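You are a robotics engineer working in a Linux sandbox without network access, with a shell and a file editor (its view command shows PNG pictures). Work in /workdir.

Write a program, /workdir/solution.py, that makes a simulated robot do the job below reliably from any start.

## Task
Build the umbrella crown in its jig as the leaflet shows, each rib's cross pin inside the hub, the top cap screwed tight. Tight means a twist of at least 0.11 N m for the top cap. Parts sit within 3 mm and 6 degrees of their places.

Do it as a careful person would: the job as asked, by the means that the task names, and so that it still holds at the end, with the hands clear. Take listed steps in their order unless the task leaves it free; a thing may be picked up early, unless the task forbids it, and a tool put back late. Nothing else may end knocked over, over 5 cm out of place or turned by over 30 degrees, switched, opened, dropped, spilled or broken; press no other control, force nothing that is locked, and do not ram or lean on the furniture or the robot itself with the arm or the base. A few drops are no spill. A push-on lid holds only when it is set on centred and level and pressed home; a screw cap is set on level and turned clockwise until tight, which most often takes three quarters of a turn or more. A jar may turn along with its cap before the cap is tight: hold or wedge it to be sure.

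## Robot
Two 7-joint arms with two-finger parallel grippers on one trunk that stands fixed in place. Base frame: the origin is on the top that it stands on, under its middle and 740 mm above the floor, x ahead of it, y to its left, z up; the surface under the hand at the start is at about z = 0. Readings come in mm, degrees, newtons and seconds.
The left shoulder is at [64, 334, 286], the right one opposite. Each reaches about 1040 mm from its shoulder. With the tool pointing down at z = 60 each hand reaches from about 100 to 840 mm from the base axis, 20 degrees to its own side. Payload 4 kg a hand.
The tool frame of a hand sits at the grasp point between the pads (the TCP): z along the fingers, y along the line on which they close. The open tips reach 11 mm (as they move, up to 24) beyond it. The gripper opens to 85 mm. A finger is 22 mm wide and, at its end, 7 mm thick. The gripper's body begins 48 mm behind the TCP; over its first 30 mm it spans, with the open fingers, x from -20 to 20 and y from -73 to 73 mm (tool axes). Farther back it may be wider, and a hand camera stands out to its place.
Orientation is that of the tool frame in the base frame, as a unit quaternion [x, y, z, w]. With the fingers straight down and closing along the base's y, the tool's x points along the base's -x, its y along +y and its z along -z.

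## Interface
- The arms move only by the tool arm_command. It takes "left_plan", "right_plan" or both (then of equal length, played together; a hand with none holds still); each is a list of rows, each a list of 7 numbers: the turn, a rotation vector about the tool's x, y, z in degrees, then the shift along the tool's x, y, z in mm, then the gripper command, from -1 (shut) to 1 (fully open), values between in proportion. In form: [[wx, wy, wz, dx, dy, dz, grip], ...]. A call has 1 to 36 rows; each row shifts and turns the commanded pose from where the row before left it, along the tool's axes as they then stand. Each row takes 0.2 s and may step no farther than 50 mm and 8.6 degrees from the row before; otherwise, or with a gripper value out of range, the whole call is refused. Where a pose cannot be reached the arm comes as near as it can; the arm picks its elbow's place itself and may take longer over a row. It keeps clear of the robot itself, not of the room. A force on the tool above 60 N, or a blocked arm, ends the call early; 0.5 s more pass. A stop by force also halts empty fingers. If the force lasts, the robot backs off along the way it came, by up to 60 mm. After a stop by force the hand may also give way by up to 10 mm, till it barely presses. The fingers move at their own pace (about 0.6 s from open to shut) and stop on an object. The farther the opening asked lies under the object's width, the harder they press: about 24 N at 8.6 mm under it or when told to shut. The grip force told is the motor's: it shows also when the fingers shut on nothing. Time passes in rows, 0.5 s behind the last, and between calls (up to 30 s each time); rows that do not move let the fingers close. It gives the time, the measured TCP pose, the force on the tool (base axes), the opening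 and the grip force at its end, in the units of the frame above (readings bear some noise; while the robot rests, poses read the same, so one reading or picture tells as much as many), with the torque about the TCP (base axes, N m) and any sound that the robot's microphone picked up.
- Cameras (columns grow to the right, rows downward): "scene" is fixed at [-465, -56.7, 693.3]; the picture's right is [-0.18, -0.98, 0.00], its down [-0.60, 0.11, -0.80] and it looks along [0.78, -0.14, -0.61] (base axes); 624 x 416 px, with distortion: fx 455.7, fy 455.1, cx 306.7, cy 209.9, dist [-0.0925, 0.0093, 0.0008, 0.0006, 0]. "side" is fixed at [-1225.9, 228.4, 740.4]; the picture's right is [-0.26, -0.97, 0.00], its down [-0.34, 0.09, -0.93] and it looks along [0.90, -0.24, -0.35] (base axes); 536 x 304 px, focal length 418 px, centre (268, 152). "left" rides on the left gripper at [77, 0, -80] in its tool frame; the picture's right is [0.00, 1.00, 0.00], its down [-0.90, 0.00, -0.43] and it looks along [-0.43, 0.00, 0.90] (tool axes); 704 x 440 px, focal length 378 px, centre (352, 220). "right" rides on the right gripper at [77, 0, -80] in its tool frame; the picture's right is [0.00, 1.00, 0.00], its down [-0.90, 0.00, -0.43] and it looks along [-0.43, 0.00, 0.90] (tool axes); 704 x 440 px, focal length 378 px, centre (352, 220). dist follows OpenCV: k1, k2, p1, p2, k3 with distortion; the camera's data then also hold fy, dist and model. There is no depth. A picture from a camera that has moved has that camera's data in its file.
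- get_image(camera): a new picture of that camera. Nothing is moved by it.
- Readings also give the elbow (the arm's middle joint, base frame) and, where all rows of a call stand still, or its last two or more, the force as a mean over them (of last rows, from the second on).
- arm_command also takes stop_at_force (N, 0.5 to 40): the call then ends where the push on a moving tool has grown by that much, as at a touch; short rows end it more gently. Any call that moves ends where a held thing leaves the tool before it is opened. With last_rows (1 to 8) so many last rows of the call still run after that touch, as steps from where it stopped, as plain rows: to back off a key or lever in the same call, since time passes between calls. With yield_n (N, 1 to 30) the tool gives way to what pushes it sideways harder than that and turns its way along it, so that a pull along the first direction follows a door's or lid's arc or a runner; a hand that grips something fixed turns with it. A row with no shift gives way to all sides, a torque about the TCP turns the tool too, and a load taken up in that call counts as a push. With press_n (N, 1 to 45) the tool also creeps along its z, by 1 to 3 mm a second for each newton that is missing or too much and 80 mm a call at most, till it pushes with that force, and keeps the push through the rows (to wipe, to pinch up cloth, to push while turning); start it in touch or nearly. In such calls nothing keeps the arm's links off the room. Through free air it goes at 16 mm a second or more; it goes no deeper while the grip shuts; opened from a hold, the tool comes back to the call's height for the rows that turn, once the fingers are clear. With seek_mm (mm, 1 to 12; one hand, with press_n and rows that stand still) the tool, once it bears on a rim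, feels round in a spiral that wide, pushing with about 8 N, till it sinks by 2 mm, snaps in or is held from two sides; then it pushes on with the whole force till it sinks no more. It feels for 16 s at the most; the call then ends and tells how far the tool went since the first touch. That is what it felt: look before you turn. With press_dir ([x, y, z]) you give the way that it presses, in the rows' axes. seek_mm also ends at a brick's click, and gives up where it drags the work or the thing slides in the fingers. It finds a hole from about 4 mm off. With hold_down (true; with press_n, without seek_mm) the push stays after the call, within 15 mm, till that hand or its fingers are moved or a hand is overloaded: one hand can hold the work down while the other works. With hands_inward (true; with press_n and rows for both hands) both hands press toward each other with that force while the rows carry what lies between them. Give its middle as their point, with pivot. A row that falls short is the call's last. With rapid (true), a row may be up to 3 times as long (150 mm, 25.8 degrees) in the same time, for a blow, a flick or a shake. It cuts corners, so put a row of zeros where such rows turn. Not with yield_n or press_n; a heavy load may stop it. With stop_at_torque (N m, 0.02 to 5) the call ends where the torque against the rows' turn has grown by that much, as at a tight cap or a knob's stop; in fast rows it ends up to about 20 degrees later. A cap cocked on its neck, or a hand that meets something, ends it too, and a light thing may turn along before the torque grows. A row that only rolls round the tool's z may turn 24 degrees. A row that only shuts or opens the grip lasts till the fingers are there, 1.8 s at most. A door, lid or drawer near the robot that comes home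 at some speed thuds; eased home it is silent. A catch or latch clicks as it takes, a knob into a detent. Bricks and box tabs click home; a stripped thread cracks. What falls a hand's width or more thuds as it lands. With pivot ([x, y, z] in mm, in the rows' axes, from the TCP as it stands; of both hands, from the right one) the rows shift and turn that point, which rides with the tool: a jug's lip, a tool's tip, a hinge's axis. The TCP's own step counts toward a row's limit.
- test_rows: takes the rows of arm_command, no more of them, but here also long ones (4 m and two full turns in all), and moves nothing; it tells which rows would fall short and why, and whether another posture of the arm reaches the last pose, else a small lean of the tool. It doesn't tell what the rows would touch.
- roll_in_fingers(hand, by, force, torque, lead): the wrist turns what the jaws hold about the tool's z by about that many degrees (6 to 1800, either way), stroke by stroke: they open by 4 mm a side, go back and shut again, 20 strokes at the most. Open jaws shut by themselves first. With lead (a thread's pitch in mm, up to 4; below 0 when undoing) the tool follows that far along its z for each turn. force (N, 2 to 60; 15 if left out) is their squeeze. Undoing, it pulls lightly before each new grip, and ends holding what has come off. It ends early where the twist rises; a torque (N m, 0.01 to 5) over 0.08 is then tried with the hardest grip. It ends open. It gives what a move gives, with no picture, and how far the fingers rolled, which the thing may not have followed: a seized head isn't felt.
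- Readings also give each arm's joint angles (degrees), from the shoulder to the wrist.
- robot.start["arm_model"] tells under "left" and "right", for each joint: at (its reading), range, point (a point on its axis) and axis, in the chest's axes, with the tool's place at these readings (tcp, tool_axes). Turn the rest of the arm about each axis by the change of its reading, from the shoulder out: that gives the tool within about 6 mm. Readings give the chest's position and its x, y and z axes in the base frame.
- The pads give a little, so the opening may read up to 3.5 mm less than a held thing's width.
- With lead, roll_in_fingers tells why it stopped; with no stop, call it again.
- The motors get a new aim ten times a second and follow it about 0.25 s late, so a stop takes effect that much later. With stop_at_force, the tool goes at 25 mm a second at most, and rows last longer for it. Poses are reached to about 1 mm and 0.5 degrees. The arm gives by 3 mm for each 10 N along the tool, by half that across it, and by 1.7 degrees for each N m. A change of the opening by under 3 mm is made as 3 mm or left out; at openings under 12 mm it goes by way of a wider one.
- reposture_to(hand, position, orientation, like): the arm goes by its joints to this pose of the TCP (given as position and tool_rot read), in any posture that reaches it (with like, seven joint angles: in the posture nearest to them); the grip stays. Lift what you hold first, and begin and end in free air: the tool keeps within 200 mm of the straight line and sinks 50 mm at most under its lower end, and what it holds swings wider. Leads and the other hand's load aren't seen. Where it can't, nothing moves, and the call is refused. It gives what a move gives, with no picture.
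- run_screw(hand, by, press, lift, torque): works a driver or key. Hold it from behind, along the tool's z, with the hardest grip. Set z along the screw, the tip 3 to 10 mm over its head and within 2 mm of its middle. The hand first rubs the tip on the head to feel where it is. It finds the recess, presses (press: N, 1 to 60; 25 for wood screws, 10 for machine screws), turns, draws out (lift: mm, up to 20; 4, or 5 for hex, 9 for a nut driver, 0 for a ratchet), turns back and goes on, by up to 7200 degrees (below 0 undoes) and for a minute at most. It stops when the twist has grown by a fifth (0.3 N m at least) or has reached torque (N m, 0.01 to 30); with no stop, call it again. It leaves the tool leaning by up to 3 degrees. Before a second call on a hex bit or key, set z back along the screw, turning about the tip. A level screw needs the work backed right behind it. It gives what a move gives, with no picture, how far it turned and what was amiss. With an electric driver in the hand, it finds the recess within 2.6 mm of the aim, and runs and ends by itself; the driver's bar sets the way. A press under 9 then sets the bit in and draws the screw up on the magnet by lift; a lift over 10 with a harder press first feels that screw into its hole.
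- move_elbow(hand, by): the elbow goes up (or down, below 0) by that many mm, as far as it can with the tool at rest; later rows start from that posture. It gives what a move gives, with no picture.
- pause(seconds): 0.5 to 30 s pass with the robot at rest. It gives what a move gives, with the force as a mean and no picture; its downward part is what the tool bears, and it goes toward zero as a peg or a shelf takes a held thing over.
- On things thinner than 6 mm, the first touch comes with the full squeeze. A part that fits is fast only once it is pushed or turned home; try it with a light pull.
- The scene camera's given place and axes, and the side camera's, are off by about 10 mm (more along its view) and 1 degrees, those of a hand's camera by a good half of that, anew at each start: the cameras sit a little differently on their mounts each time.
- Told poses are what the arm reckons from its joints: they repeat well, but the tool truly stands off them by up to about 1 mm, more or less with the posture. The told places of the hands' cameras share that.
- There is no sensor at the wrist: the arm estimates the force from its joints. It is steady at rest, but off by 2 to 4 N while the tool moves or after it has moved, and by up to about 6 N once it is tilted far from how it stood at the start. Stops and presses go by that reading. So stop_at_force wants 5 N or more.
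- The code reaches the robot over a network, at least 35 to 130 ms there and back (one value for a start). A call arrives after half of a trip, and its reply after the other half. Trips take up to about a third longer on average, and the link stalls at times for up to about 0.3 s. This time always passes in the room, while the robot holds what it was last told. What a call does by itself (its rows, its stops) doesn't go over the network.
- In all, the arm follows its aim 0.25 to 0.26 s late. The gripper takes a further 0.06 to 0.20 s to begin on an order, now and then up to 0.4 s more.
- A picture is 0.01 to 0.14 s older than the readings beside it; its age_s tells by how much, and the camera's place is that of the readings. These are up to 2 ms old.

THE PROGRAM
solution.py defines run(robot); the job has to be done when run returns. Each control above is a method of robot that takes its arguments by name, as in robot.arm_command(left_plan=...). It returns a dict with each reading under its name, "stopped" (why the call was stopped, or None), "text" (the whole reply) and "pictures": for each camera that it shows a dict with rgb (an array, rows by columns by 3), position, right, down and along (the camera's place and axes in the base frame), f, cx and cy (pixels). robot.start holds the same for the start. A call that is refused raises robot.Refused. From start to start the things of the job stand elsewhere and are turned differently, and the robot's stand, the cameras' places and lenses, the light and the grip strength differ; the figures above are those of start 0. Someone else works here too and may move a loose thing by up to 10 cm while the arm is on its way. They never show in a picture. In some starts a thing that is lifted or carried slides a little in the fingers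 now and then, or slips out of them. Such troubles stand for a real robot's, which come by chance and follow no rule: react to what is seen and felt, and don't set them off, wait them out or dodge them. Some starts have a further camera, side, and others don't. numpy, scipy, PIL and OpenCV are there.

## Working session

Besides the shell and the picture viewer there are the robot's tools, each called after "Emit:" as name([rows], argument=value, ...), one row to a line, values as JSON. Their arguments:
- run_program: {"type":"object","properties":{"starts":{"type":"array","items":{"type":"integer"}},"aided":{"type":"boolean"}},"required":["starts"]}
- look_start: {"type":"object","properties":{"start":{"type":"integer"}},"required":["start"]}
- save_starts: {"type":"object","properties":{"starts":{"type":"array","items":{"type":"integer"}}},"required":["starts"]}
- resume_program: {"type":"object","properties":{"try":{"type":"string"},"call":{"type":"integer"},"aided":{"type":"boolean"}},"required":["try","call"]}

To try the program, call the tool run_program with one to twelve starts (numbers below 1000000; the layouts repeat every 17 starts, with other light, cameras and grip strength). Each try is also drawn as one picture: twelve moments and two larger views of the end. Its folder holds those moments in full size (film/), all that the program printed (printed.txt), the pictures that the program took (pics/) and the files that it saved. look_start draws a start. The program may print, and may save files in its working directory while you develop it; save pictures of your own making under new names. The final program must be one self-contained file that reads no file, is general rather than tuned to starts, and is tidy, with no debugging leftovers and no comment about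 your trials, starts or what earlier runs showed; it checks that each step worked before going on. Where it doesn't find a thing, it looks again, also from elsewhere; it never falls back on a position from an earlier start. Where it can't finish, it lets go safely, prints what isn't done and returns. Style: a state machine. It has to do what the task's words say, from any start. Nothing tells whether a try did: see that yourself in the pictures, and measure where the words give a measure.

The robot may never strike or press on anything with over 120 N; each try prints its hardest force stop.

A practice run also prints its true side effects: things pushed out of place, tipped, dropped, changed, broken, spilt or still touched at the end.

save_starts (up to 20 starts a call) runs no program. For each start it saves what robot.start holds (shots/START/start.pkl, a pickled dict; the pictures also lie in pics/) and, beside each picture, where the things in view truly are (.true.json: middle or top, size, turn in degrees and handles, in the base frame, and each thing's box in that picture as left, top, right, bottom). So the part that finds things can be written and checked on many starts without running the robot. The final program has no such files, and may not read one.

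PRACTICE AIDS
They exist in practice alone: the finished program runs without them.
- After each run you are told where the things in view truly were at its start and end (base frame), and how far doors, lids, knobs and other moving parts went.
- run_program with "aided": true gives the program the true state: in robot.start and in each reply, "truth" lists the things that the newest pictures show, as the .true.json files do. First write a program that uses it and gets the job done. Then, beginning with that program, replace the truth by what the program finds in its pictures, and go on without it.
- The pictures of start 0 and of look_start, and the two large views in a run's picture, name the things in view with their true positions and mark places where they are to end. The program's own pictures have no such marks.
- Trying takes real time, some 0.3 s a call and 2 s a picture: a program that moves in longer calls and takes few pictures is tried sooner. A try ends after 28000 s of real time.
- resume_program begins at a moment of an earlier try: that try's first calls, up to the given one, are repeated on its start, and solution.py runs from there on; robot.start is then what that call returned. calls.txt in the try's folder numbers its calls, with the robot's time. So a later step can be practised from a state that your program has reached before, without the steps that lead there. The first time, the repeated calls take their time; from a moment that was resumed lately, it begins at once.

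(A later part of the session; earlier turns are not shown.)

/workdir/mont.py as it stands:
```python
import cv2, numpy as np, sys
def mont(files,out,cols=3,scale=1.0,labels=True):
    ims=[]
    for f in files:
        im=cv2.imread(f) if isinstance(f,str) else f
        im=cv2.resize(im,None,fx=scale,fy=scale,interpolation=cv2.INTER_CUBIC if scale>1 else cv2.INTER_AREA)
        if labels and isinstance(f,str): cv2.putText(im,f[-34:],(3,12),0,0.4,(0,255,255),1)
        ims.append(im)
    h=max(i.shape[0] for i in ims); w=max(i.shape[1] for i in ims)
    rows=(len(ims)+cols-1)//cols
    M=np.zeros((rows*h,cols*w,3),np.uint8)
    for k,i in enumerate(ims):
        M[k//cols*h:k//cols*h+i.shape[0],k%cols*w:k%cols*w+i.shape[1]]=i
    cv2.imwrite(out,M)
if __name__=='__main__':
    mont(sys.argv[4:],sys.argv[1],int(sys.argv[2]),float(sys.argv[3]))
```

View /workdir/v/a.png

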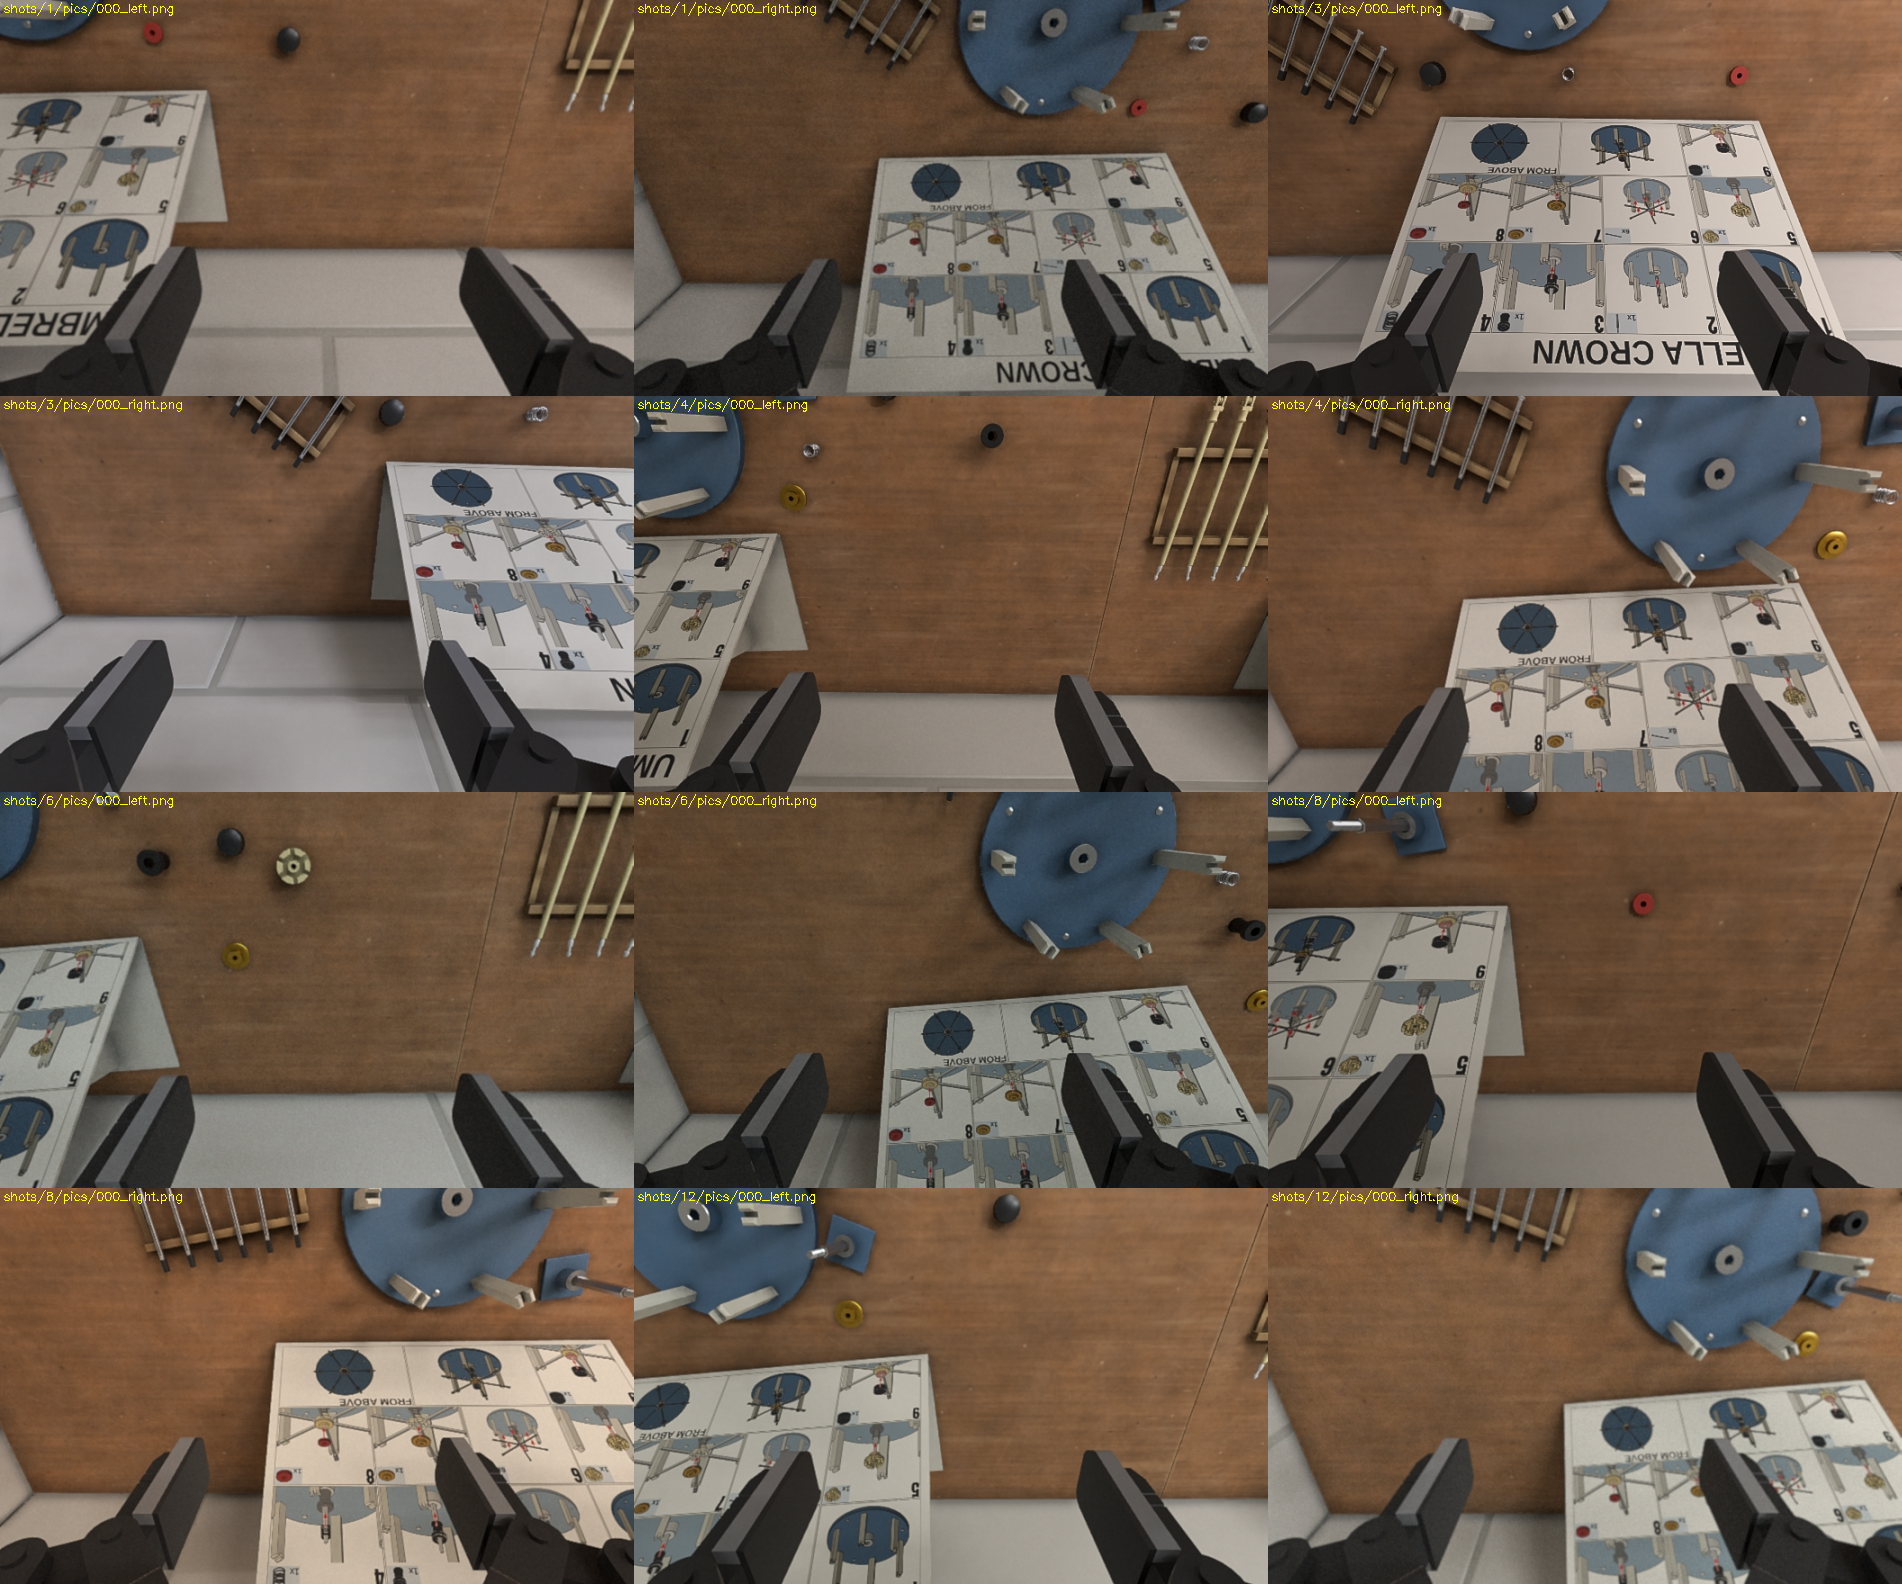

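```bash
cd /workdir; mkdir -p dev; cat > dev/base0.py <<'E'
import numpy as np, cv2, pickle, time
from scipy.spatial.transform import Rotation as Rot
def rz(a): return Rot.from_euler('z',a,degrees=True).as_matrix()
def ry(a): return Rot.from_euler('y',a,degrees=True).as_matrix()
def rx(a): return Rot.from_euler('x',a,degrees=True).as_matrix()
DOWN=np.diag([-1.,1,-1])
def down(yaw,pitch=0): return rz(yaw)@ry(-pitch)@DOWN
class Bot:
    def __init__(s,robot):
        s.r=robot; s.last=robot.start; s.grip={'left':1.,'right':1.}; s.n=0
    def pose(s,h):
        return np.array(s.last[h+'_position'],float),Rot.from_quat(s.last[h+'_tool_rot']).as_matrix()
    def rows(s,h,p,R,grip=None,step=40,turn=8):
        p0,R0=s.pose(h); p=np.array(p,float)
        if grip is None: grip=s.grip[h]
        s.grip[h]=grip
        w=Rot.from_matrix(R0.T@R).as_rotvec()
        n=int(max(1,np.ceil(np.linalg.norm(p-p0)/step),np.ceil(np.degrees(np.linalg.norm(w))/turn)))
        out=[];Rc=R0
        for i in range(n):
            out.append([*np.degrees(w/n),*(Rc.T@(p-p0)/n),grip]); Rc=Rc@Rot.from_rotvec(w/n).as_matrix()
        return [[float(v) for v in r] for r in out]
    def move(s,h,p,R,grip=None,step=40,turn=8,**k):
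        rows=s.rows(h,p,R,grip,step,turn)
        while rows:
            s.last=s.r.arm_command(**{h+'_plan':rows[:36]},**k); rows=rows[36:]
        p1,R1=s.pose(h)
        print(h,'to',np.round(p,1),'err',np.round(p1-p,1),round(np.degrees(Rot.from_matrix(R1.T@R).magnitude()),2),s.last['stopped'],'t',s.last['time'],'F',s.last[h+'_ft_force'],'q',s.last[h+'_joint angles'],list(s.last.get('pictures',{})))
        return s.last
    def shot(s,h,name):
        r=s.r.get_image(camera=h); p=r['pictures'][h]
        pickle.dump({k:v for k,v in r.items()},open(name+'.pkl','wb'))
        cv2.imwrite(name+'.png',p['rgb'][:,:,::-1]); return p
CAM=np.array([77.,0,-80]); ALONG=np.array([-0.43,0,0.903])
def view(target,dist,R):
    return np.array(target,float)-dist*(R@ALONG)-R@CAM
E
cat dev/base0.py - > solution.py <<'E'
def run(robot):
    b=Bot(robot)
    h='left'
    print([k for k in dir(robot) if not k.startswith('_')])
    R=down(0,30)
    i=0
    for (u,v) in [(0.72,100),(0.72,-100),(0.45,-100),(0.45,100),(0.2,100),(0.2,-100)]:
        tgt=np.array([426+134*u,239+v,265*u])
        R=down(0,30 if u>0.3 else 15)
        b.move(h,view(tgt+np.array([0,0,0]),175,R),R)
        if i==0: print(b.last['text'])
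        b.shot(h,f'leaf{i}'); i+=1
    r=robot.get_image(camera='scene'); print(r['text'], list(r))
E
```

```text
(no output)
```

Emit:
run_program(starts=[3], aided=true)

```text
start 3: the program ran to its end; ended at 11 s after 13 calls; force stops 0; side effects: none; picture: runs/003_start3/film.png
truly, at the start (base frame, mm): umbrella shaft middle [173.0, 291.0, 65.0], turned -71.0 degrees; black runner middle [177.0, 487.0, 16.0], turned -39.0 degrees; buffer spring middle [369.0, 201.0, 10.0], turned 93.0 degrees; slotted hub middle [140.0, 45.0, 10.0], turned 180.0 degrees; brass lock plate middle [266.0, 315.0, 5.0], turned 125.0 degrees; red washer middle [374.0, 414.0, 3.0], turned 37.0 degrees; umbrella rib middle [382.0, -49.0, 15.0], turned -37.0 degrees; umbrella rib middle [364.0, -73.0, 15.0], turned -39.0 degrees; umbrella rib middle [346.0, -96.0, 15.0], turned -38.0 degrees; umbrella rib middle [327.0, -120.0, 15.0], turned -36.0 degrees; umbrella rib middle [309.0, -144.0, 15.0], turned -38.0 degrees; umbrella rib middle [291.0, -168.0, 15.0], turned -39.0 degrees; top cap middle [368.0, 32.0, 9.0], turned 38.0 degrees; crown leaflet middle [522.0, 239.0, 133.0], turned -91.0 degrees; rib rest middle [334.0, -106.0, 6.0], turned -128.0 degrees; shaft stand middle [173.0, 291.0, 13.0], turned -71.0 degrees
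truly, at the end (base frame, mm): umbrella shaft middle [173.0, 291.0, 65.0], turned -71.0 degrees; black runner middle [177.0, 487.0, 16.0], turned -39.0 degrees; buffer spring middle [369.0, 201.0, 10.0], turned 93.0 degrees; slotted hub middle [140.0, 45.0, 10.0], turned 180.0 degrees; brass lock plate middle [266.0, 315.0, 5.0], turned 125.0 degrees; red washer middle [374.0, 414.0, 3.0], turned 37.0 degrees; umbrella rib middle [382.0, -49.0, 15.0], turned -37.0 degrees; umbrella rib middle [364.0, -73.0, 15.0], turned -39.0 degrees; umbrella rib middle [346.0, -96.0, 15.0], turned -38.0 degrees; umbrella rib middle [327.0, -120.0, 15.0], turned -36.0 degrees; umbrella rib middle [309.0, -144.0, 15.0], turned -38.0 degrees; umbrella rib middle [291.0, -168.0, 15.0], turned -39.0 degrees; top cap middle [368.0, 32.0, 9.0], turned 38.0 degrees; crown leaflet middle [522.0, 239.0, 133.0], turned -91.0 degrees; rib rest middle [334.0, -106.0, 6.0], turned -128.0 degrees; shaft stand middle [173.0, 291.0, 13.0], turned -71.0 degrees
['Refused', 'start']
left to [485.  339.  259.2] err [ 0.5 -0.6 -0.4] 0.12 None t 1.8 F [-0.7, -0.6, -2.0] q [-52.0, 4.9, -52.5, 121.8, 8.3, 25.4, 174.3] []
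time: 1.8
left_position: [485.5, 338.4, 258.8]
left_tool_rot: [0.001, 0.966, 0.0, 0.259]
left_ft_force: [-0.7, -0.6, -2.0]
left_ft_torque: [0.19, -0.14, -0.06]
left_finger_gap: 85.1
left_finger_force: 0.1
left_joint angles: [-52.0, 4.9, -52.5, 121.8, 8.3, 25.4, 174.3]
left_elbow: [73.0, 359.3, 704.9]
right_position: [455.7, -62.4, 376.3]
right_tool_rot: [0.0, 1.0, 0.001, 0.001]
right_ft_force: [0.0, 0.0, 0.0]
right_ft_torque: [-0.01, 0.01, -0.01]
right_finger_gap: 85.1
right_finger_force: 0.0
right_joint angles: [24.0, 23.9, -17.0, 64.5, 6.8, 92.4, 140.7]
right_elbow: [217.1, -267.1, 671.1]
left joints allow a turn about the tool's z of: [60.0, -360.0]
chest position: [-0.1, 0.0, 285.9]
chest axes: [[1.0, 0.0, 0.0], [0.0, 1.0, 0.0], [0.0, 0.0, 1.0]]
left to [485.  139.  259.2] err [-0.5 -0.8  0.7] 0.26 None t 3.7 F [-0.5, 0.7, -1.5] q [8.7, 11.8, -31.4, 113.0, 40.5, 39.4, 113.8] []
left to [448.8 139.  187.7] err [-0.1  1.3 -0.5] 0.26 None t 5.1 F [-1.0, -1.2, -0.8] q [17.5, 15.4, -25.3, 125.4, 58.9, 29.9, 89.4] []
left to [448.8 339.  187.7] err [ 0.6 -1.3 -0.2] 0.59 None t 7.3 F [-0.6, 0.1, -0.4] q [-39.9, 9.0, -41.0, 135.6, 34.1, 8.9, 148.3] []
left to [434.3 339.  128.8] err [-0.2  0.3 -0.6] 0.75 None t 8.5 F [-2.0, -0.1, -0.3] q [-32.4, 21.5, -39.0, 128.9, 39.4, 23.5, 142.3] []
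left to [434.3 139.  128.8] err [ 1.3 -0.3  1.4] 0.51 None t 10.8 F [-1.4, -0.1, -1.3] q [7.0, 26.2, -33.9, 118.7, 43.5, 34.3, 107.5] []
taken ['stopped', 'text', 'taken', 'truth', 'pictures']
```

```bash
cd /workdir; ls -R runs/003_start3 | head -60; cat runs/003_start3/calls.txt; python3 - <<'E'
import cv2,glob
from mont import mont
fs=sorted(glob.glob('runs/003_start3/**/leaf*.png',recursive=True))
ims=[cv2.rotate(cv2.imread(f),cv2.ROTATE_180) for f in fs]
mont([ims[0],ims[1],ims[3],ims[2],ims[4],ims[5]],'v/a.png',2,1.4)
E
```

```text
runs/003_start3:
calls.txt
film
film.png
leaf0.pkl
leaf0.png
leaf1.pkl
leaf1.png
leaf2.pkl
leaf2.png
leaf3.pkl
leaf3.png
leaf4.pkl
leaf4.png
leaf5.pkl
leaf5.png
pics
printed.txt
solution.py

runs/003_start3/film:
00_0s.png
01_0s.png
02_5s.png
03_5s.png
04_5s.png
05_11s.png
06_11s.png
07_11s.png
08_11s.png
09_11s.png
10_11s.png
11_11s.png

runs/003_start3/pics:
000_left.json
000_left.png
000_right.json
000_right.png
000_scene.json
000_scene.png
000_side.json
000_side.png
002_left.json
002_left.png
004_left.json
004_left.png
007_left.json
007_left.png
009_left.json
009_left.png
011_left.json
011_left.png
014_left.json
014_left.png
015_scene.json
015_scene.png
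1 1.8 s arm_command
2 1.9 s get_image
3 3.7 s arm_command
4 3.8 s get_image
5 5.1 s arm_command
6 5.2 s get_image
7 7.3 s arm_command
8 7.4 s get_image
9 8.5 s arm_command
10 8.8 s get_image
11 10.8 s arm_command
12 11.0 s get_image
13 11.2 s get_image
```

View /workdir/v/a.png

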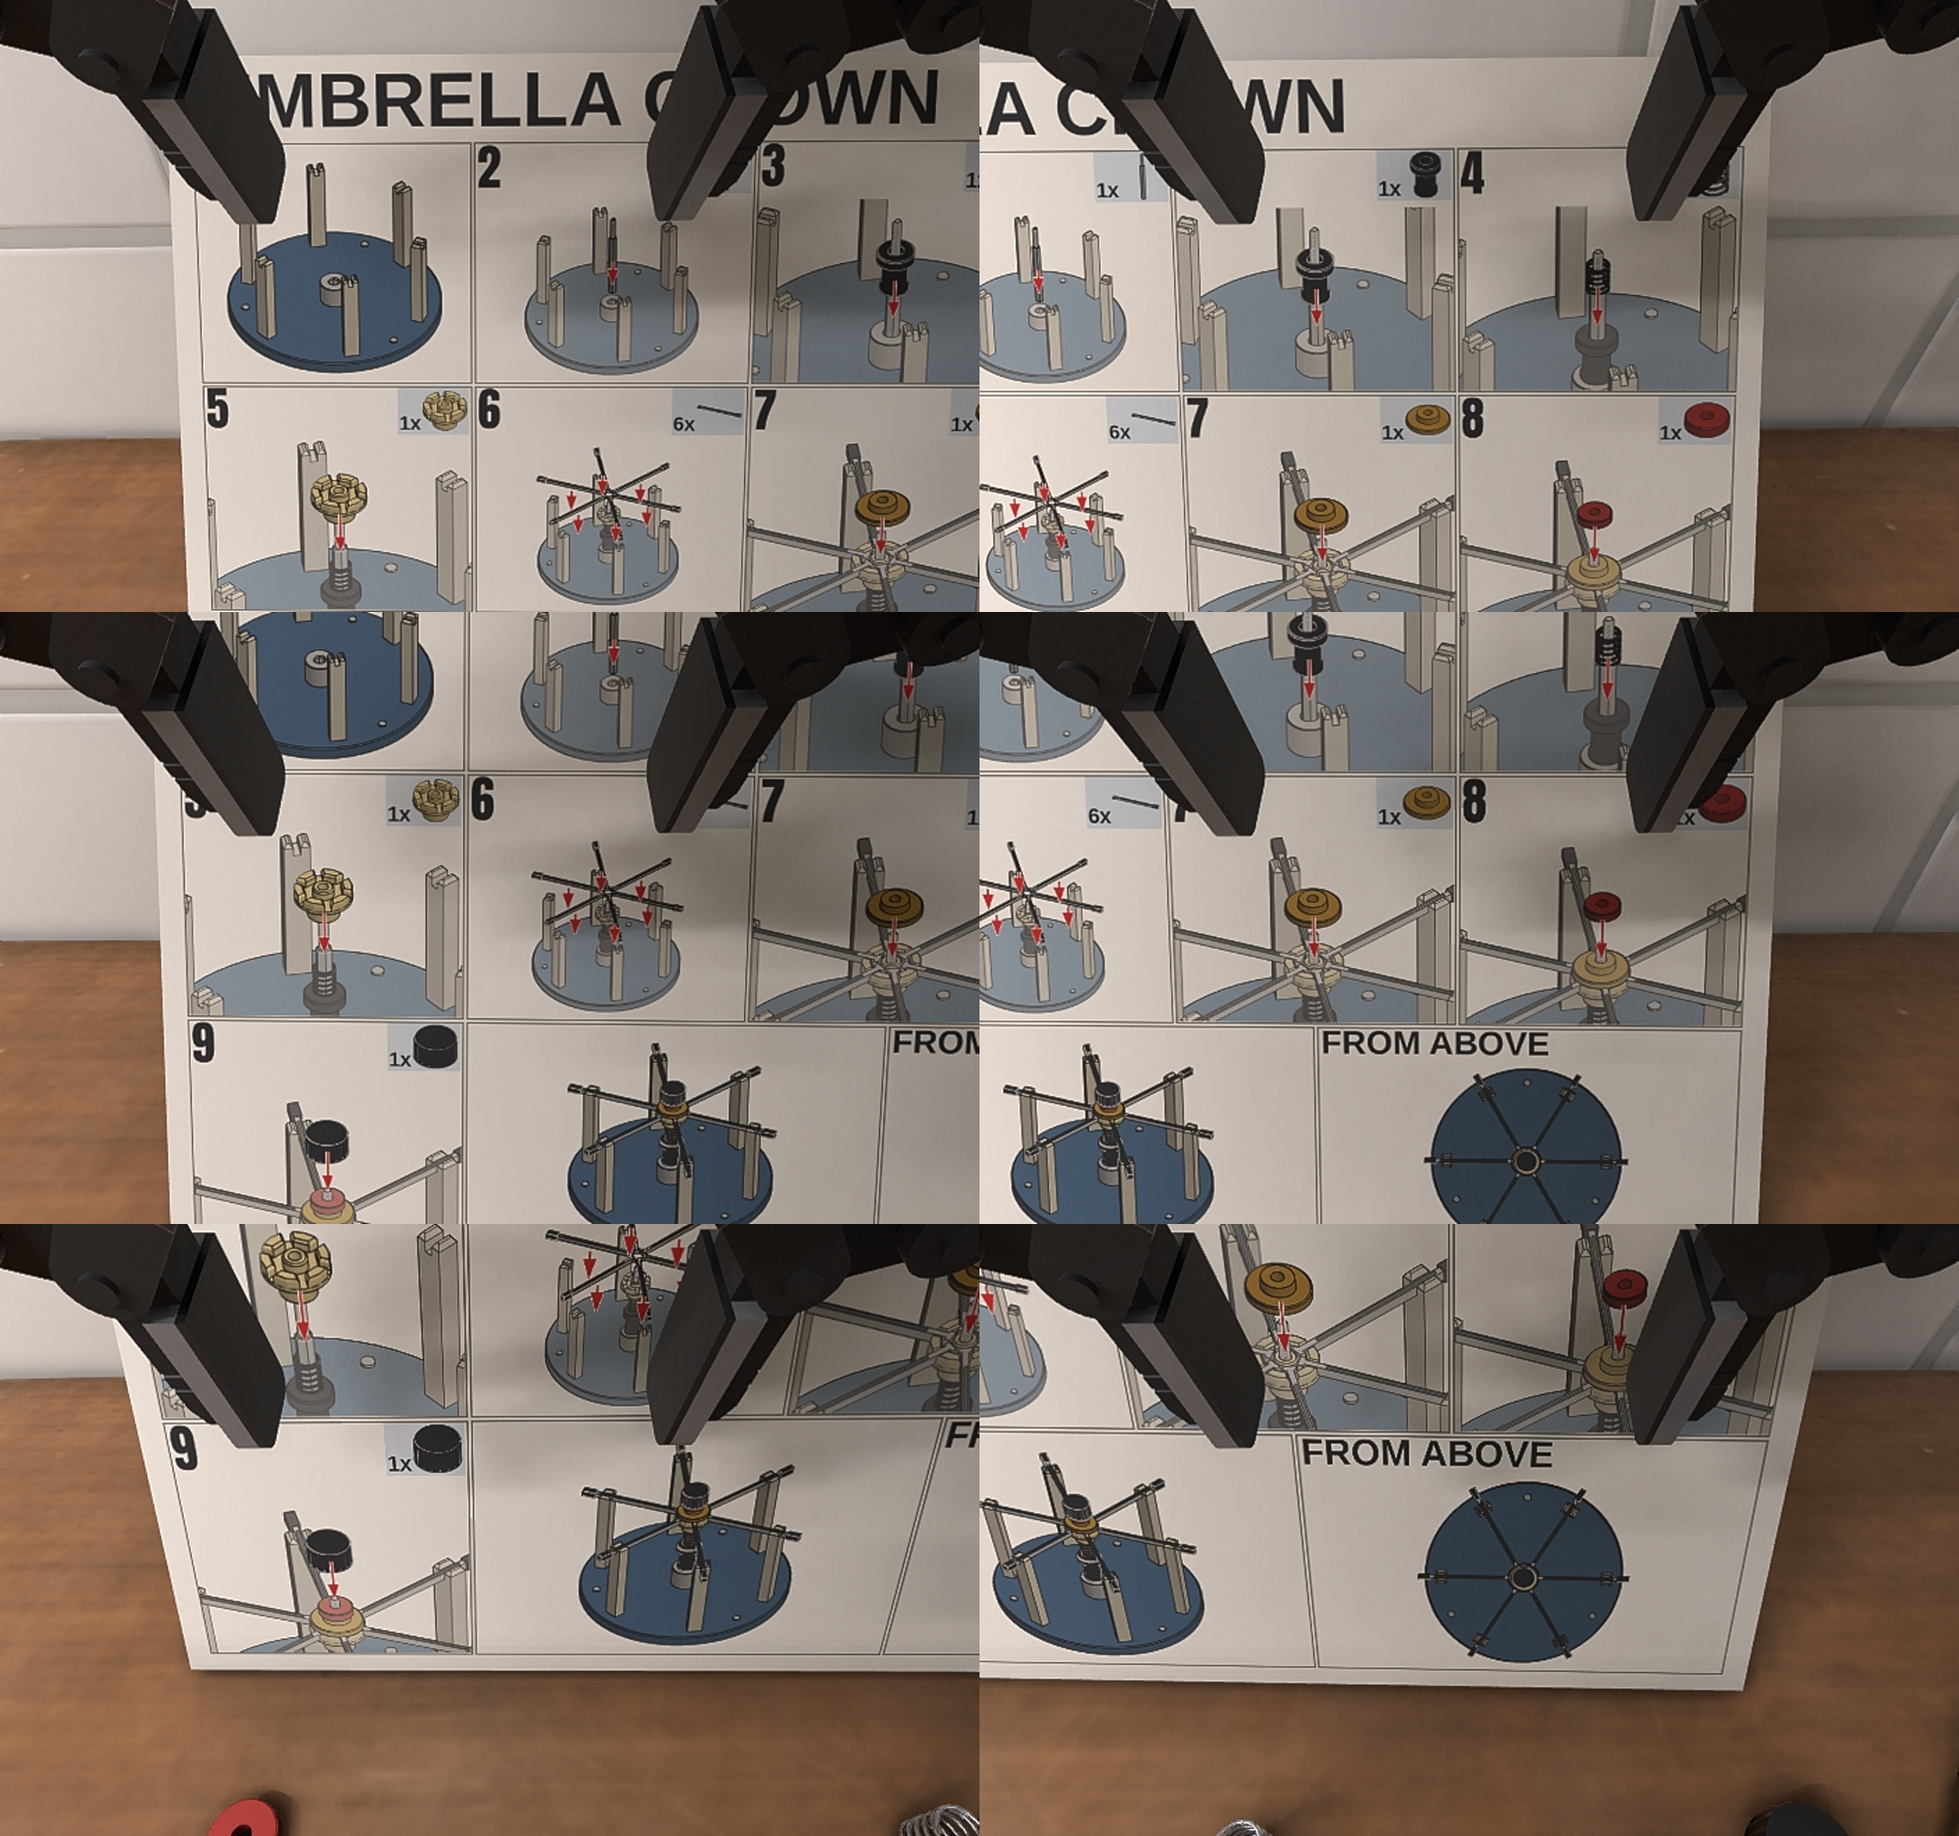

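```bash
cd /workdir; cat dev/base0.py - > solution.py <<'E'
def run(robot):
    b=Bot(robot)
    h='left'
    R=down(0,0)
    b.move(h,[420,420,250],R); b.shot(h,'ov0')
    b.move(h,[430,250,250],R); b.shot(h,'ov1')
    P=dict(runner=[413,378,16],cap=[394,457,9],hub=[418,524,10],plate=[524,450,5],spring=[354,339,10])
    for n,p in P.items():
        p=np.array(p,float)
        # top view and oblique view
        R=down(0,0)
        b.move(h,[p[0]+70,p[1],150],R)
        b.move(h,[p[0]+62,p[1],48],R); b.shot(h,n+'_top')
        b.move(h,[p[0]+5,p[1],52],R); b.shot(h,n+'_obl')
        b.move(h,[p[0]+5,p[1],150],R)
    b.move(h,[380,408,200],R)
    b.move(h,[360,408,145],R); b.shot(h,'shaft_top')
    b.move(h,[300,408,150],R); b.shot(h,'shaft_obl')
    b.move(h,[380,408,200],R)
    b.move(h,[380,520,200],down(-45))
    R=down(-90,35)
    b.move(h,view([293,408,70],190,R),R); b.shot(h,'shaft_side')
    b.move(h,[380,520,250],down(-45))
    b.move(h,[420,450,300],down(0))
    h='right'
    R=down(0,0)
    b.move(h,[430,150,250],R); b.shot(h,'jig0')
    b.move(h,[420,150,140],R); b.shot(h,'jig1')
    b.move(h,[360,150,125],R); b.shot(h,'jig2')
    b.move(h,[330,-50,150],R); b.shot(h,'rib0')
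    b.move(h,[270,-50,50],R); b.shot(h,'rib1')
    b.move(h,[210,-50,45],R); b.shot(h,'rib2')
    b.move(h,[270,-50,150],R)
E
```

```text
(no output)
```

Emit:
run_program(starts=[6])

```text
start 6: the program ran to its end; ended at 54 s after 58 calls; force stops 0; side effects: none; picture: runs/004_start6/film.png
truly, at the start (base frame, mm): umbrella shaft middle [293.0, 408.0, 65.0], turned -125.0 degrees; black runner middle [413.0, 378.0, 16.0], turned -159.0 degrees; buffer spring middle [354.0, 339.0, 10.0], turned 27.0 degrees; slotted hub middle [418.0, 524.0, 10.0], turned -55.0 degrees; brass lock plate middle [524.0, 450.0, 5.0], turned -114.0 degrees; red washer middle [203.0, 354.0, 3.0], turned -109.0 degrees; umbrella rib middle [218.0, 20.0, 15.0], turned -14.0 degrees; umbrella rib middle [210.0, -9.0, 15.0], turned -16.0 degrees; umbrella rib middle [202.0, -38.0, 15.0], turned -15.0 degrees; umbrella rib middle [194.0, -67.0, 15.0], turned -14.0 degrees; umbrella rib middle [186.0, -96.0, 15.0], turned -15.0 degrees; umbrella rib middle [178.0, -125.0, 15.0], turned -16.0 degrees; top cap middle [394.0, 457.0, 9.0], turned -12.0 degrees; crown leaflet middle [612.0, 135.0, 133.0], turned -85.0 degrees; shaft stand middle [293.0, 408.0, 13.0], turned -125.0 degrees; rib rest middle [194.0, -51.0, 6.0], turned -105.0 degrees
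truly, at the end (base frame, mm): umbrella shaft middle [293.0, 408.0, 65.0], turned -125.0 degrees; black runner middle [413.0, 378.0, 16.0], turned -159.0 degrees; buffer spring middle [354.0, 339.0, 10.0], turned 27.0 degrees; slotted hub middle [418.0, 524.0, 10.0], turned -55.0 degrees; brass lock plate middle [524.0, 450.0, 5.0], turned -114.0 degrees; red washer middle [203.0, 354.0, 3.0], turned -109.0 degrees; umbrella rib middle [218.0, 20.0, 15.0], turned -14.0 degrees; umbrella rib middle [210.0, -9.0, 15.0], turned -16.0 degrees; umbrella rib middle [202.0, -38.0, 15.0], turned -15.0 degrees; umbrella rib middle [194.0, -67.0, 15.0], turned -14.0 degrees; umbrella rib middle [186.0, -96.0, 15.0], turned -15.0 degrees; umbrella rib middle [178.0, -125.0, 15.0], turned -16.0 degrees; top cap middle [394.0, 457.0, 9.0], turned -12.0 degrees; rib rest middle [194.0, -51.0, 6.0], turned -105.0 degrees; shaft stand middle [293.0, 408.0, 13.0], turned -125.0 degrees; crown leaflet middle [612.0, 135.0, 133.0], turned -85.0 degrees
 -30.7, 61.6, -138.9] []
left to [424. 339. 150.] err [ 0.4  0.8 -0.1] 0.16 None t 26.5 F [-0.2, 1.0, 1.0] q [36.4, 25.5, 51.4, 116.4, -25.8, 50.1, -150.6] []
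left to [416. 339.  48.] err [-0.4 -0.4 -0.2] 0.34 None t 27.8 F [-0.6, 1.9, 0.3] q [25.1, 36.1, 37.4, 123.9, -41.2, 33.2, -137.2] []
left to [359. 339.  52.] err [ 0.3  0.1 -0.2] 0.34 None t 29.0 F [1.0, -0.2, 1.0] q [24.9, 30.8, 36.0, 134.4, -43.6, 25.9, -132.6] []
left to [359. 339. 150.] err [0.4 0.1 0.2] 0.11 None t 30.4 F [0.1, 1.6, -0.8] q [42.8, 17.4, 55.7, 127.5, -20.8, 44.4, -153.2] []
left to [380 408 200] err [ 0.7 -0.3  0. ] 0.16 None t 31.7 F [0.4, 0.4, 0.5] q [33.9, 15.6, 59.0, 117.5, -16.3, 55.5, -146.4] []
left to [360 408 145] err [-0.4  0.6 -0.2] 0.36 None t 32.8 F [-1.4, 0.3, -0.6] q [28.9, 19.6, 55.1, 126.4, -22.9, 44.3, -138.5] []
left to [300 408 150] err [-0.1 -0.1  0.5] 0.36 None t 34.0 F [-0.9, 0.5, -1.1] q [34.1, 10.5, 61.0, 134.8, -14.5, 41.1, -142.4] []
left to [380 408 200] err [0.6 0.  0.2] 0.2 None t 35.4 F [-0.3, 2.4, 2.0] q [34.4, 15.6, 59.4, 117.6, -16.2, 55.4, -146.5] []
left to [380 520 200] err [-1.   0.3 -0.8] 0.47 None t 37.2 F [-0.3, 1.0, -0.2] q [5.1, 19.4, 47.2, 110.6, -17.0, 57.1, -85.6] []
left to [293.  464.4 142.3] err [0.  0.3 0.1] 0.45 None t 39.4 F [-0.1, 2.2, -0.6] q [-32.7, 31.3, 28.8, 115.9, -31.6, 72.8, -8.1] []
left to [380 520 250] err [ 0.6 -0.6  0. ] 0.27 None t 41.8 F [-0.9, 0.1, -0.8] q [6.3, 14.7, 46.5, 104.8, -11.5, 65.4, -91.1] []
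left to [420 450 300] err [-0.2  0.   0. ] 0.16 None t 43.7 F [-0.6, 1.6, 1.2] q [23.8, 13.7, 53.4, 97.2, -11.3, 74.7, -148.3] []
right to [430 150 250] err [0.8 0.1 0.4] 0.32 None t 45.4 F [-0.4, -1.0, -0.2] q [53.5, 44.3, 3.3, 50.6, -2.2, 85.3, 129.1] []
right to [420 150 140] err [-0.3  0.3 -0.5] 0.43 None t 47.0 F [2.1, -1.8, 1.0] q [54.4, 47.3, 3.1, 65.7, -2.8, 67.0, 128.6] []
right to [360 150 125] err [-0.2  0.1  0.7] 0.46 None t 48.2 F [0.1, -0.5, -0.6] q [59.4, 43.7, 2.5, 75.7, -1.6, 60.4, 123.2] []
right to [330 -50 150] err [-0.7 -0.3  0.1] 0.11 None t 50.2 F [-1.2, -1.1, 0.8] q [47.9, 22.2, 2.8, 111.0, -1.5, 46.8, 135.7] []
right to [270 -50  50] err [ 0.2  0.1 -0.5] 0.34 None t 51.6 F [0.9, -1.5, 0.1] q [54.5, 31.5, 1.9, 123.8, -2.1, 25.0, 129.0] []
right to [210 -50  45] err [0.2 0.4 0.5] 0.34 None t 52.8 F [-0.7, 0.1, 0.4] q [62.4, 29.8, 1.3, 130.4, -2.7, 19.5, 121.3] []
right to [270 -50 150] err [1.  0.4 0.2] 0.36 None t 54.4 F [-1.1, -1.3, -1.4] q [55.0, 18.3, 2.9, 117.5, -1.7, 44.4, 128.9] []
```

```bash
cd /workdir; R=runs/004_start6; python3 mont.py v/a.png 2 1.3 $R/{jig0,jig1,jig2,rib0,rib1,rib2}.png; cat > cam.py <<'E'
import pickle,numpy as np,cv2
def load(f):
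    d=pickle.load(open(f,'rb')); return list(d['pictures'].values())[0]
def proj(p,X):
    d=np.asarray(X,float)-p['position']; z=d@p['along']
    return np.stack([p['cx']+p['f']*(d@p['right'])/z,p['cy']+p['f']*(d@p['down'])/z],-1)
def ray(p,uv):
    uv=np.asarray(uv,float)
    return p['along']+((uv[...,0]-p['cx'])/p['f'])[...,None]*p['right']+((uv[...,1]-p['cy'])/p['f'])[...,None]*p['down']
def onz(p,uv,z):
    r=ray(p,uv); return p['position']+r*((z-p['position'][2])/r[...,2])[...,None]
def crop(p,X,half=70,s=4,gamma=0.7):
    u,v=proj(p,X); M=np.array([[s,0,-s*(u-half)],[0,s,-s*(v-half)]],float)
    im=cv2.warpAffine(p['rgb'][:,:,::-1],M,(2*half*s,2*half*s),flags=cv2.INTER_CUBIC)
    return (255*(im/255.)**gamma).astype(np.uint8)
E
python3 - <<'E'
from cam import *
from mont import mont
P=dict(runner=[413,378,16],cap=[394,457,9],hub=[418,524,10],plate=[524,450,5],spring=[354,339,10])
ims=[]
for k in ('top','obl'):
  for n,X in P.items():
    ims.append(crop(load(f'runs/004_start6/{n}_{k}.pkl'),X,65,3))
mont(ims,'v/b.png',5)
E
```

```text
(no output)
```

View /workdir/v/a.png

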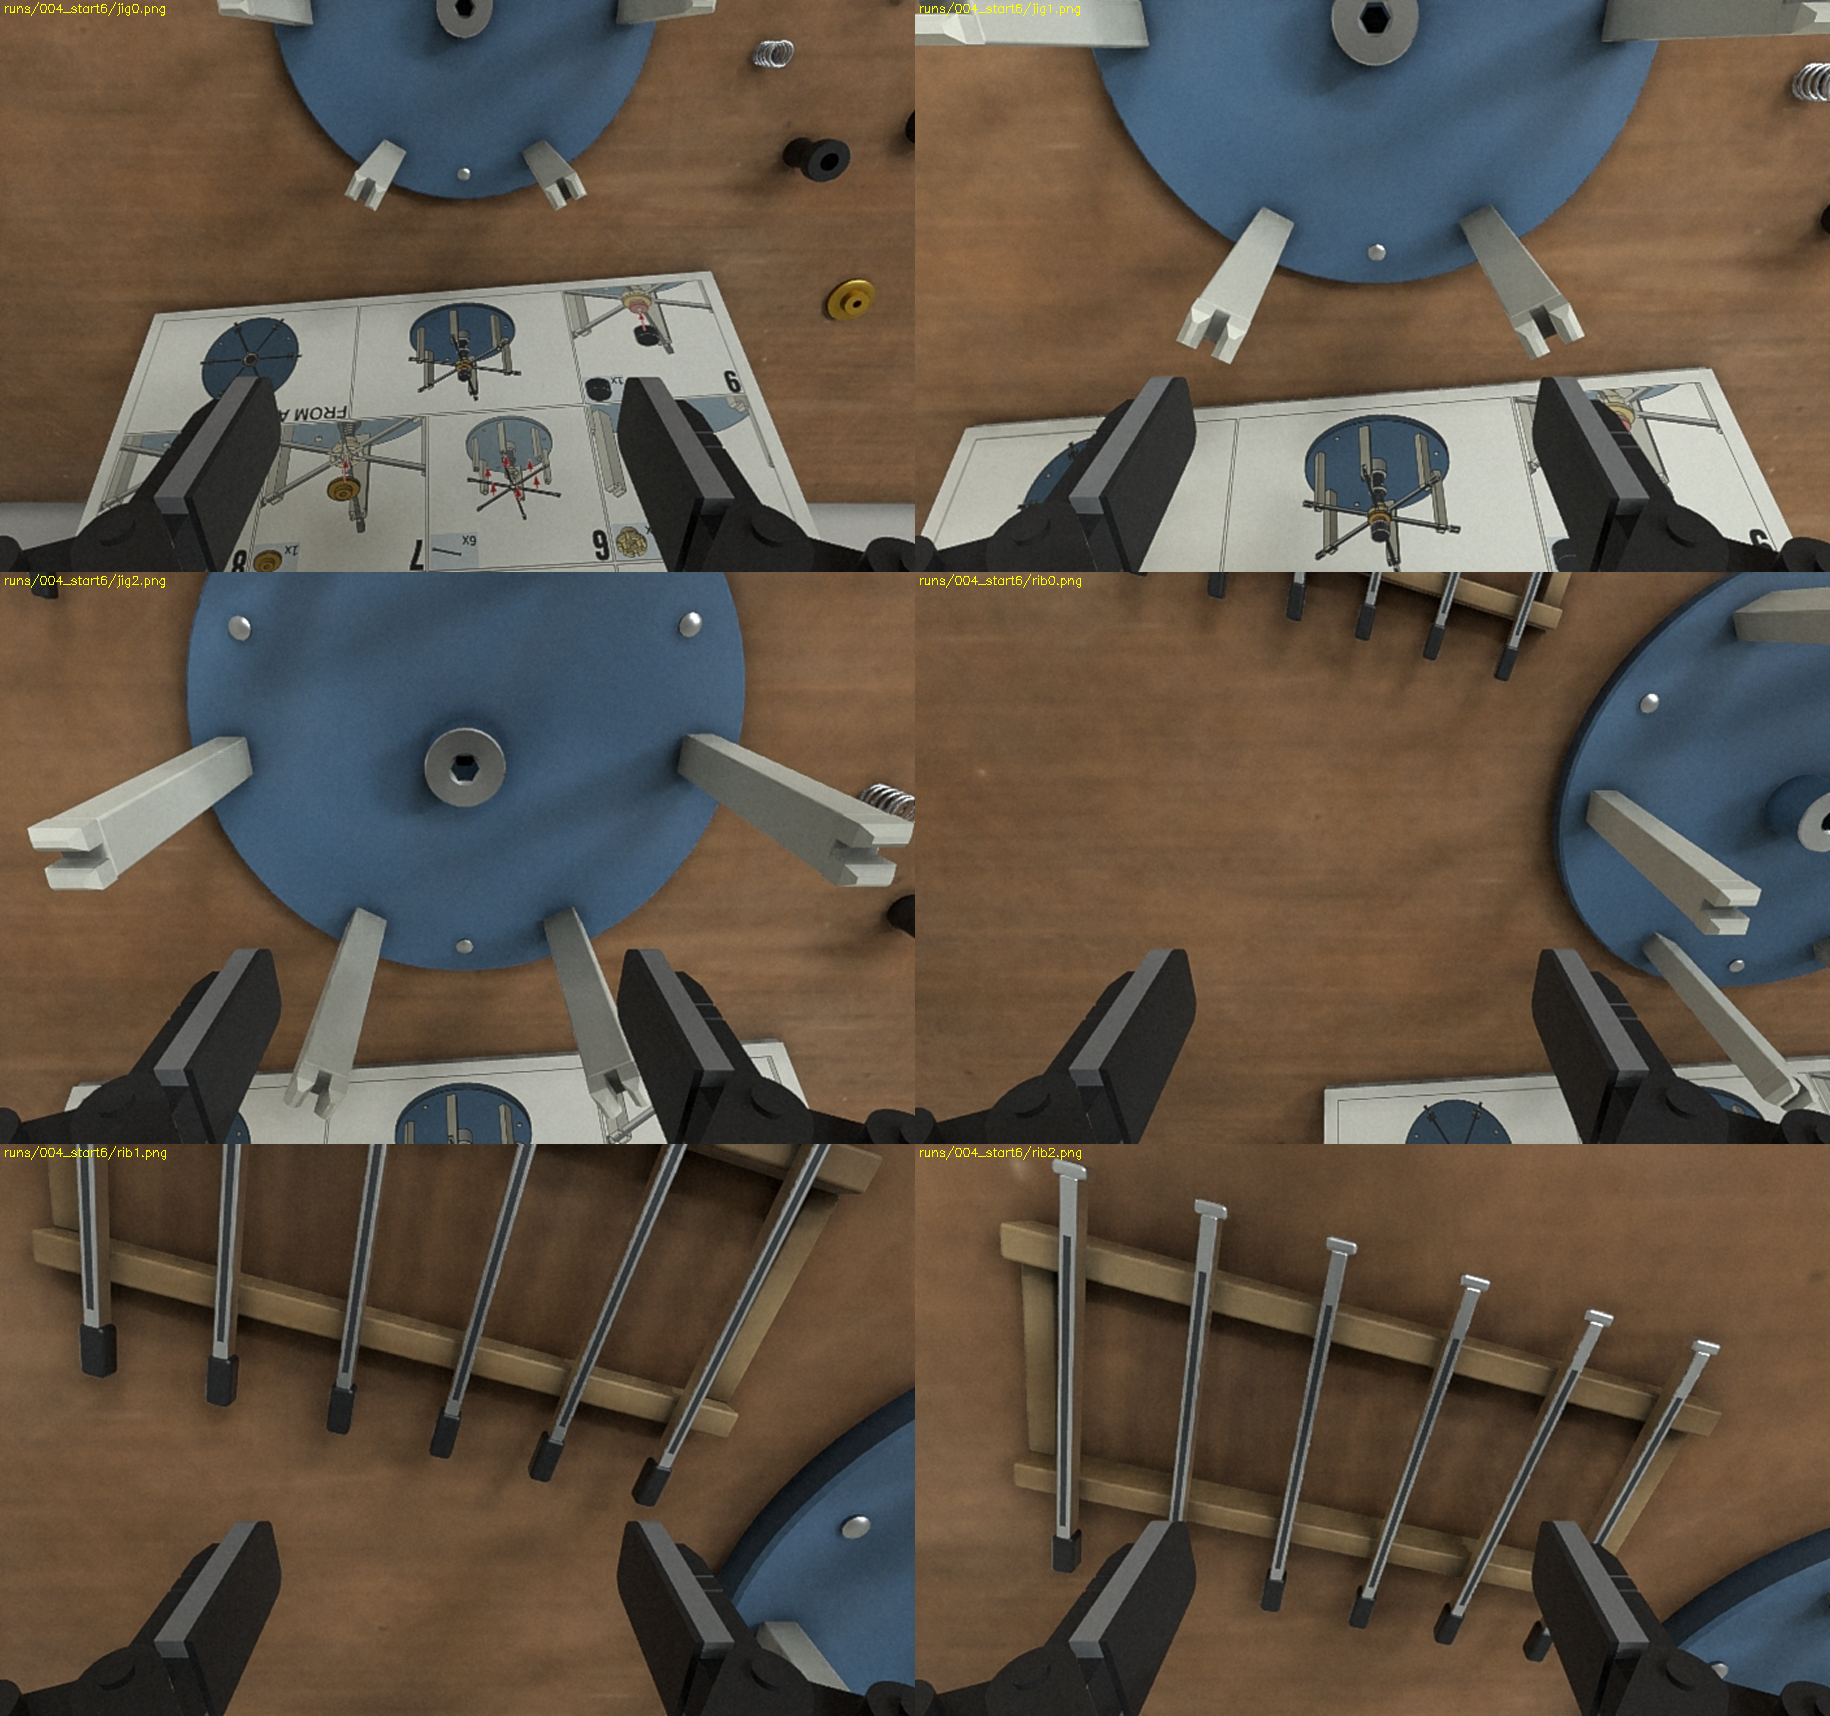

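View /workdir/v/b.png

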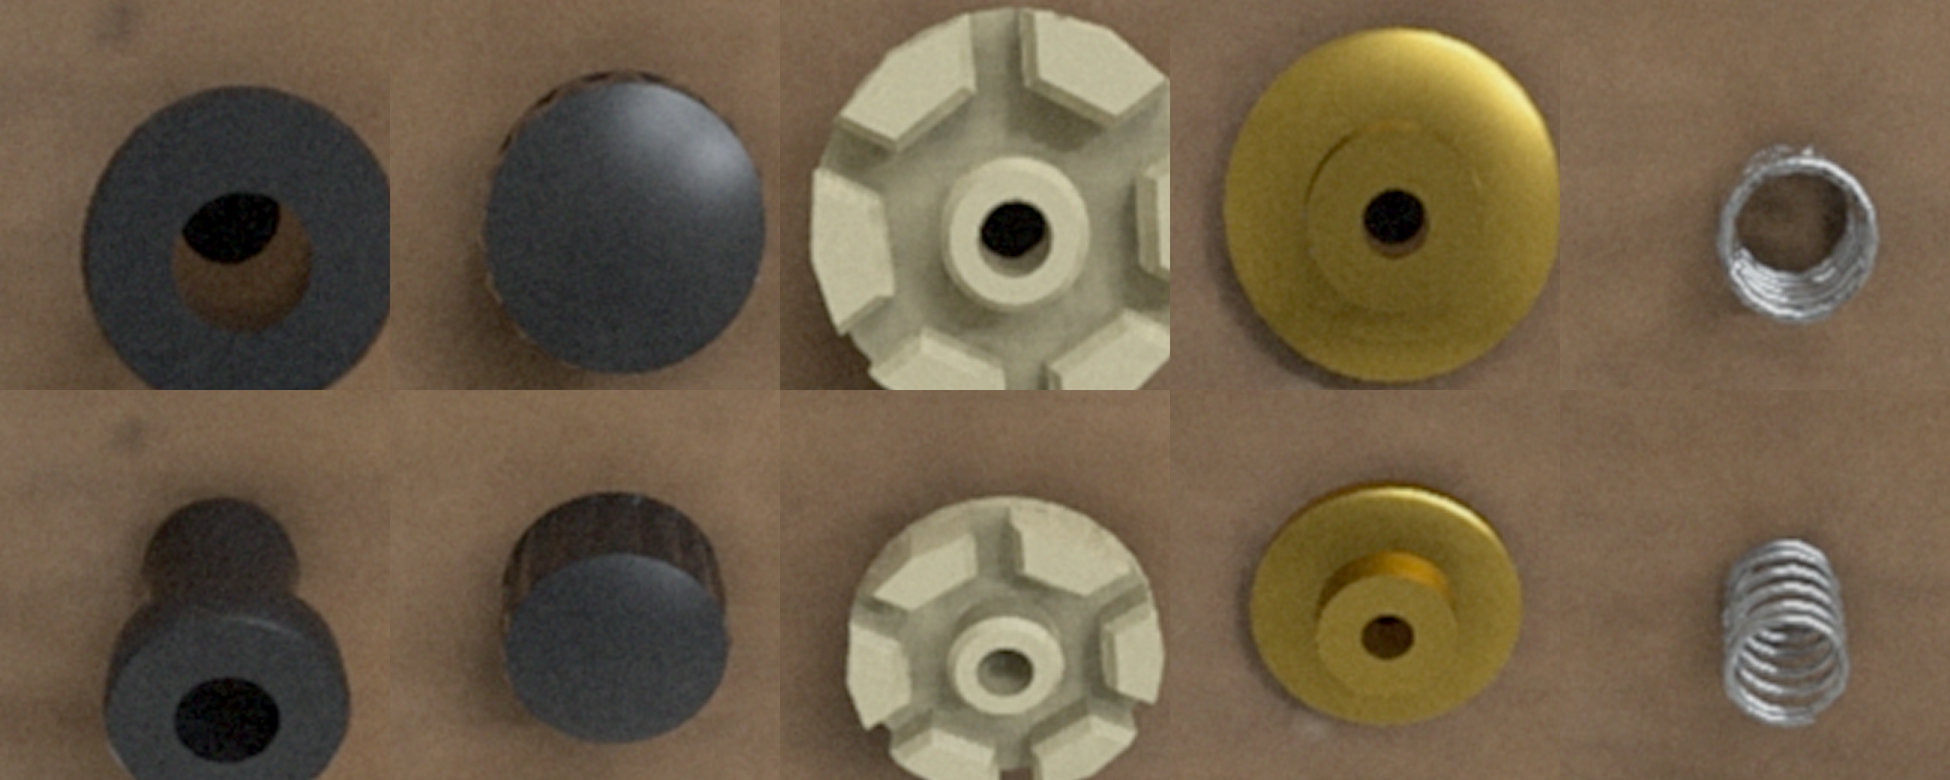

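```bash
cd /workdir; python3 - <<'E'
from cam import *
from mont import mont
R='runs/004_start6/'
ims=[crop(load(R+'shaft_side.pkl'),[293,408,70],150,3),crop(load(R+'shaft_obl.pkl'),[293,408,90],150,3)]
mont(ims,'v/b.png',2)
E
```

```text
(no output)
```

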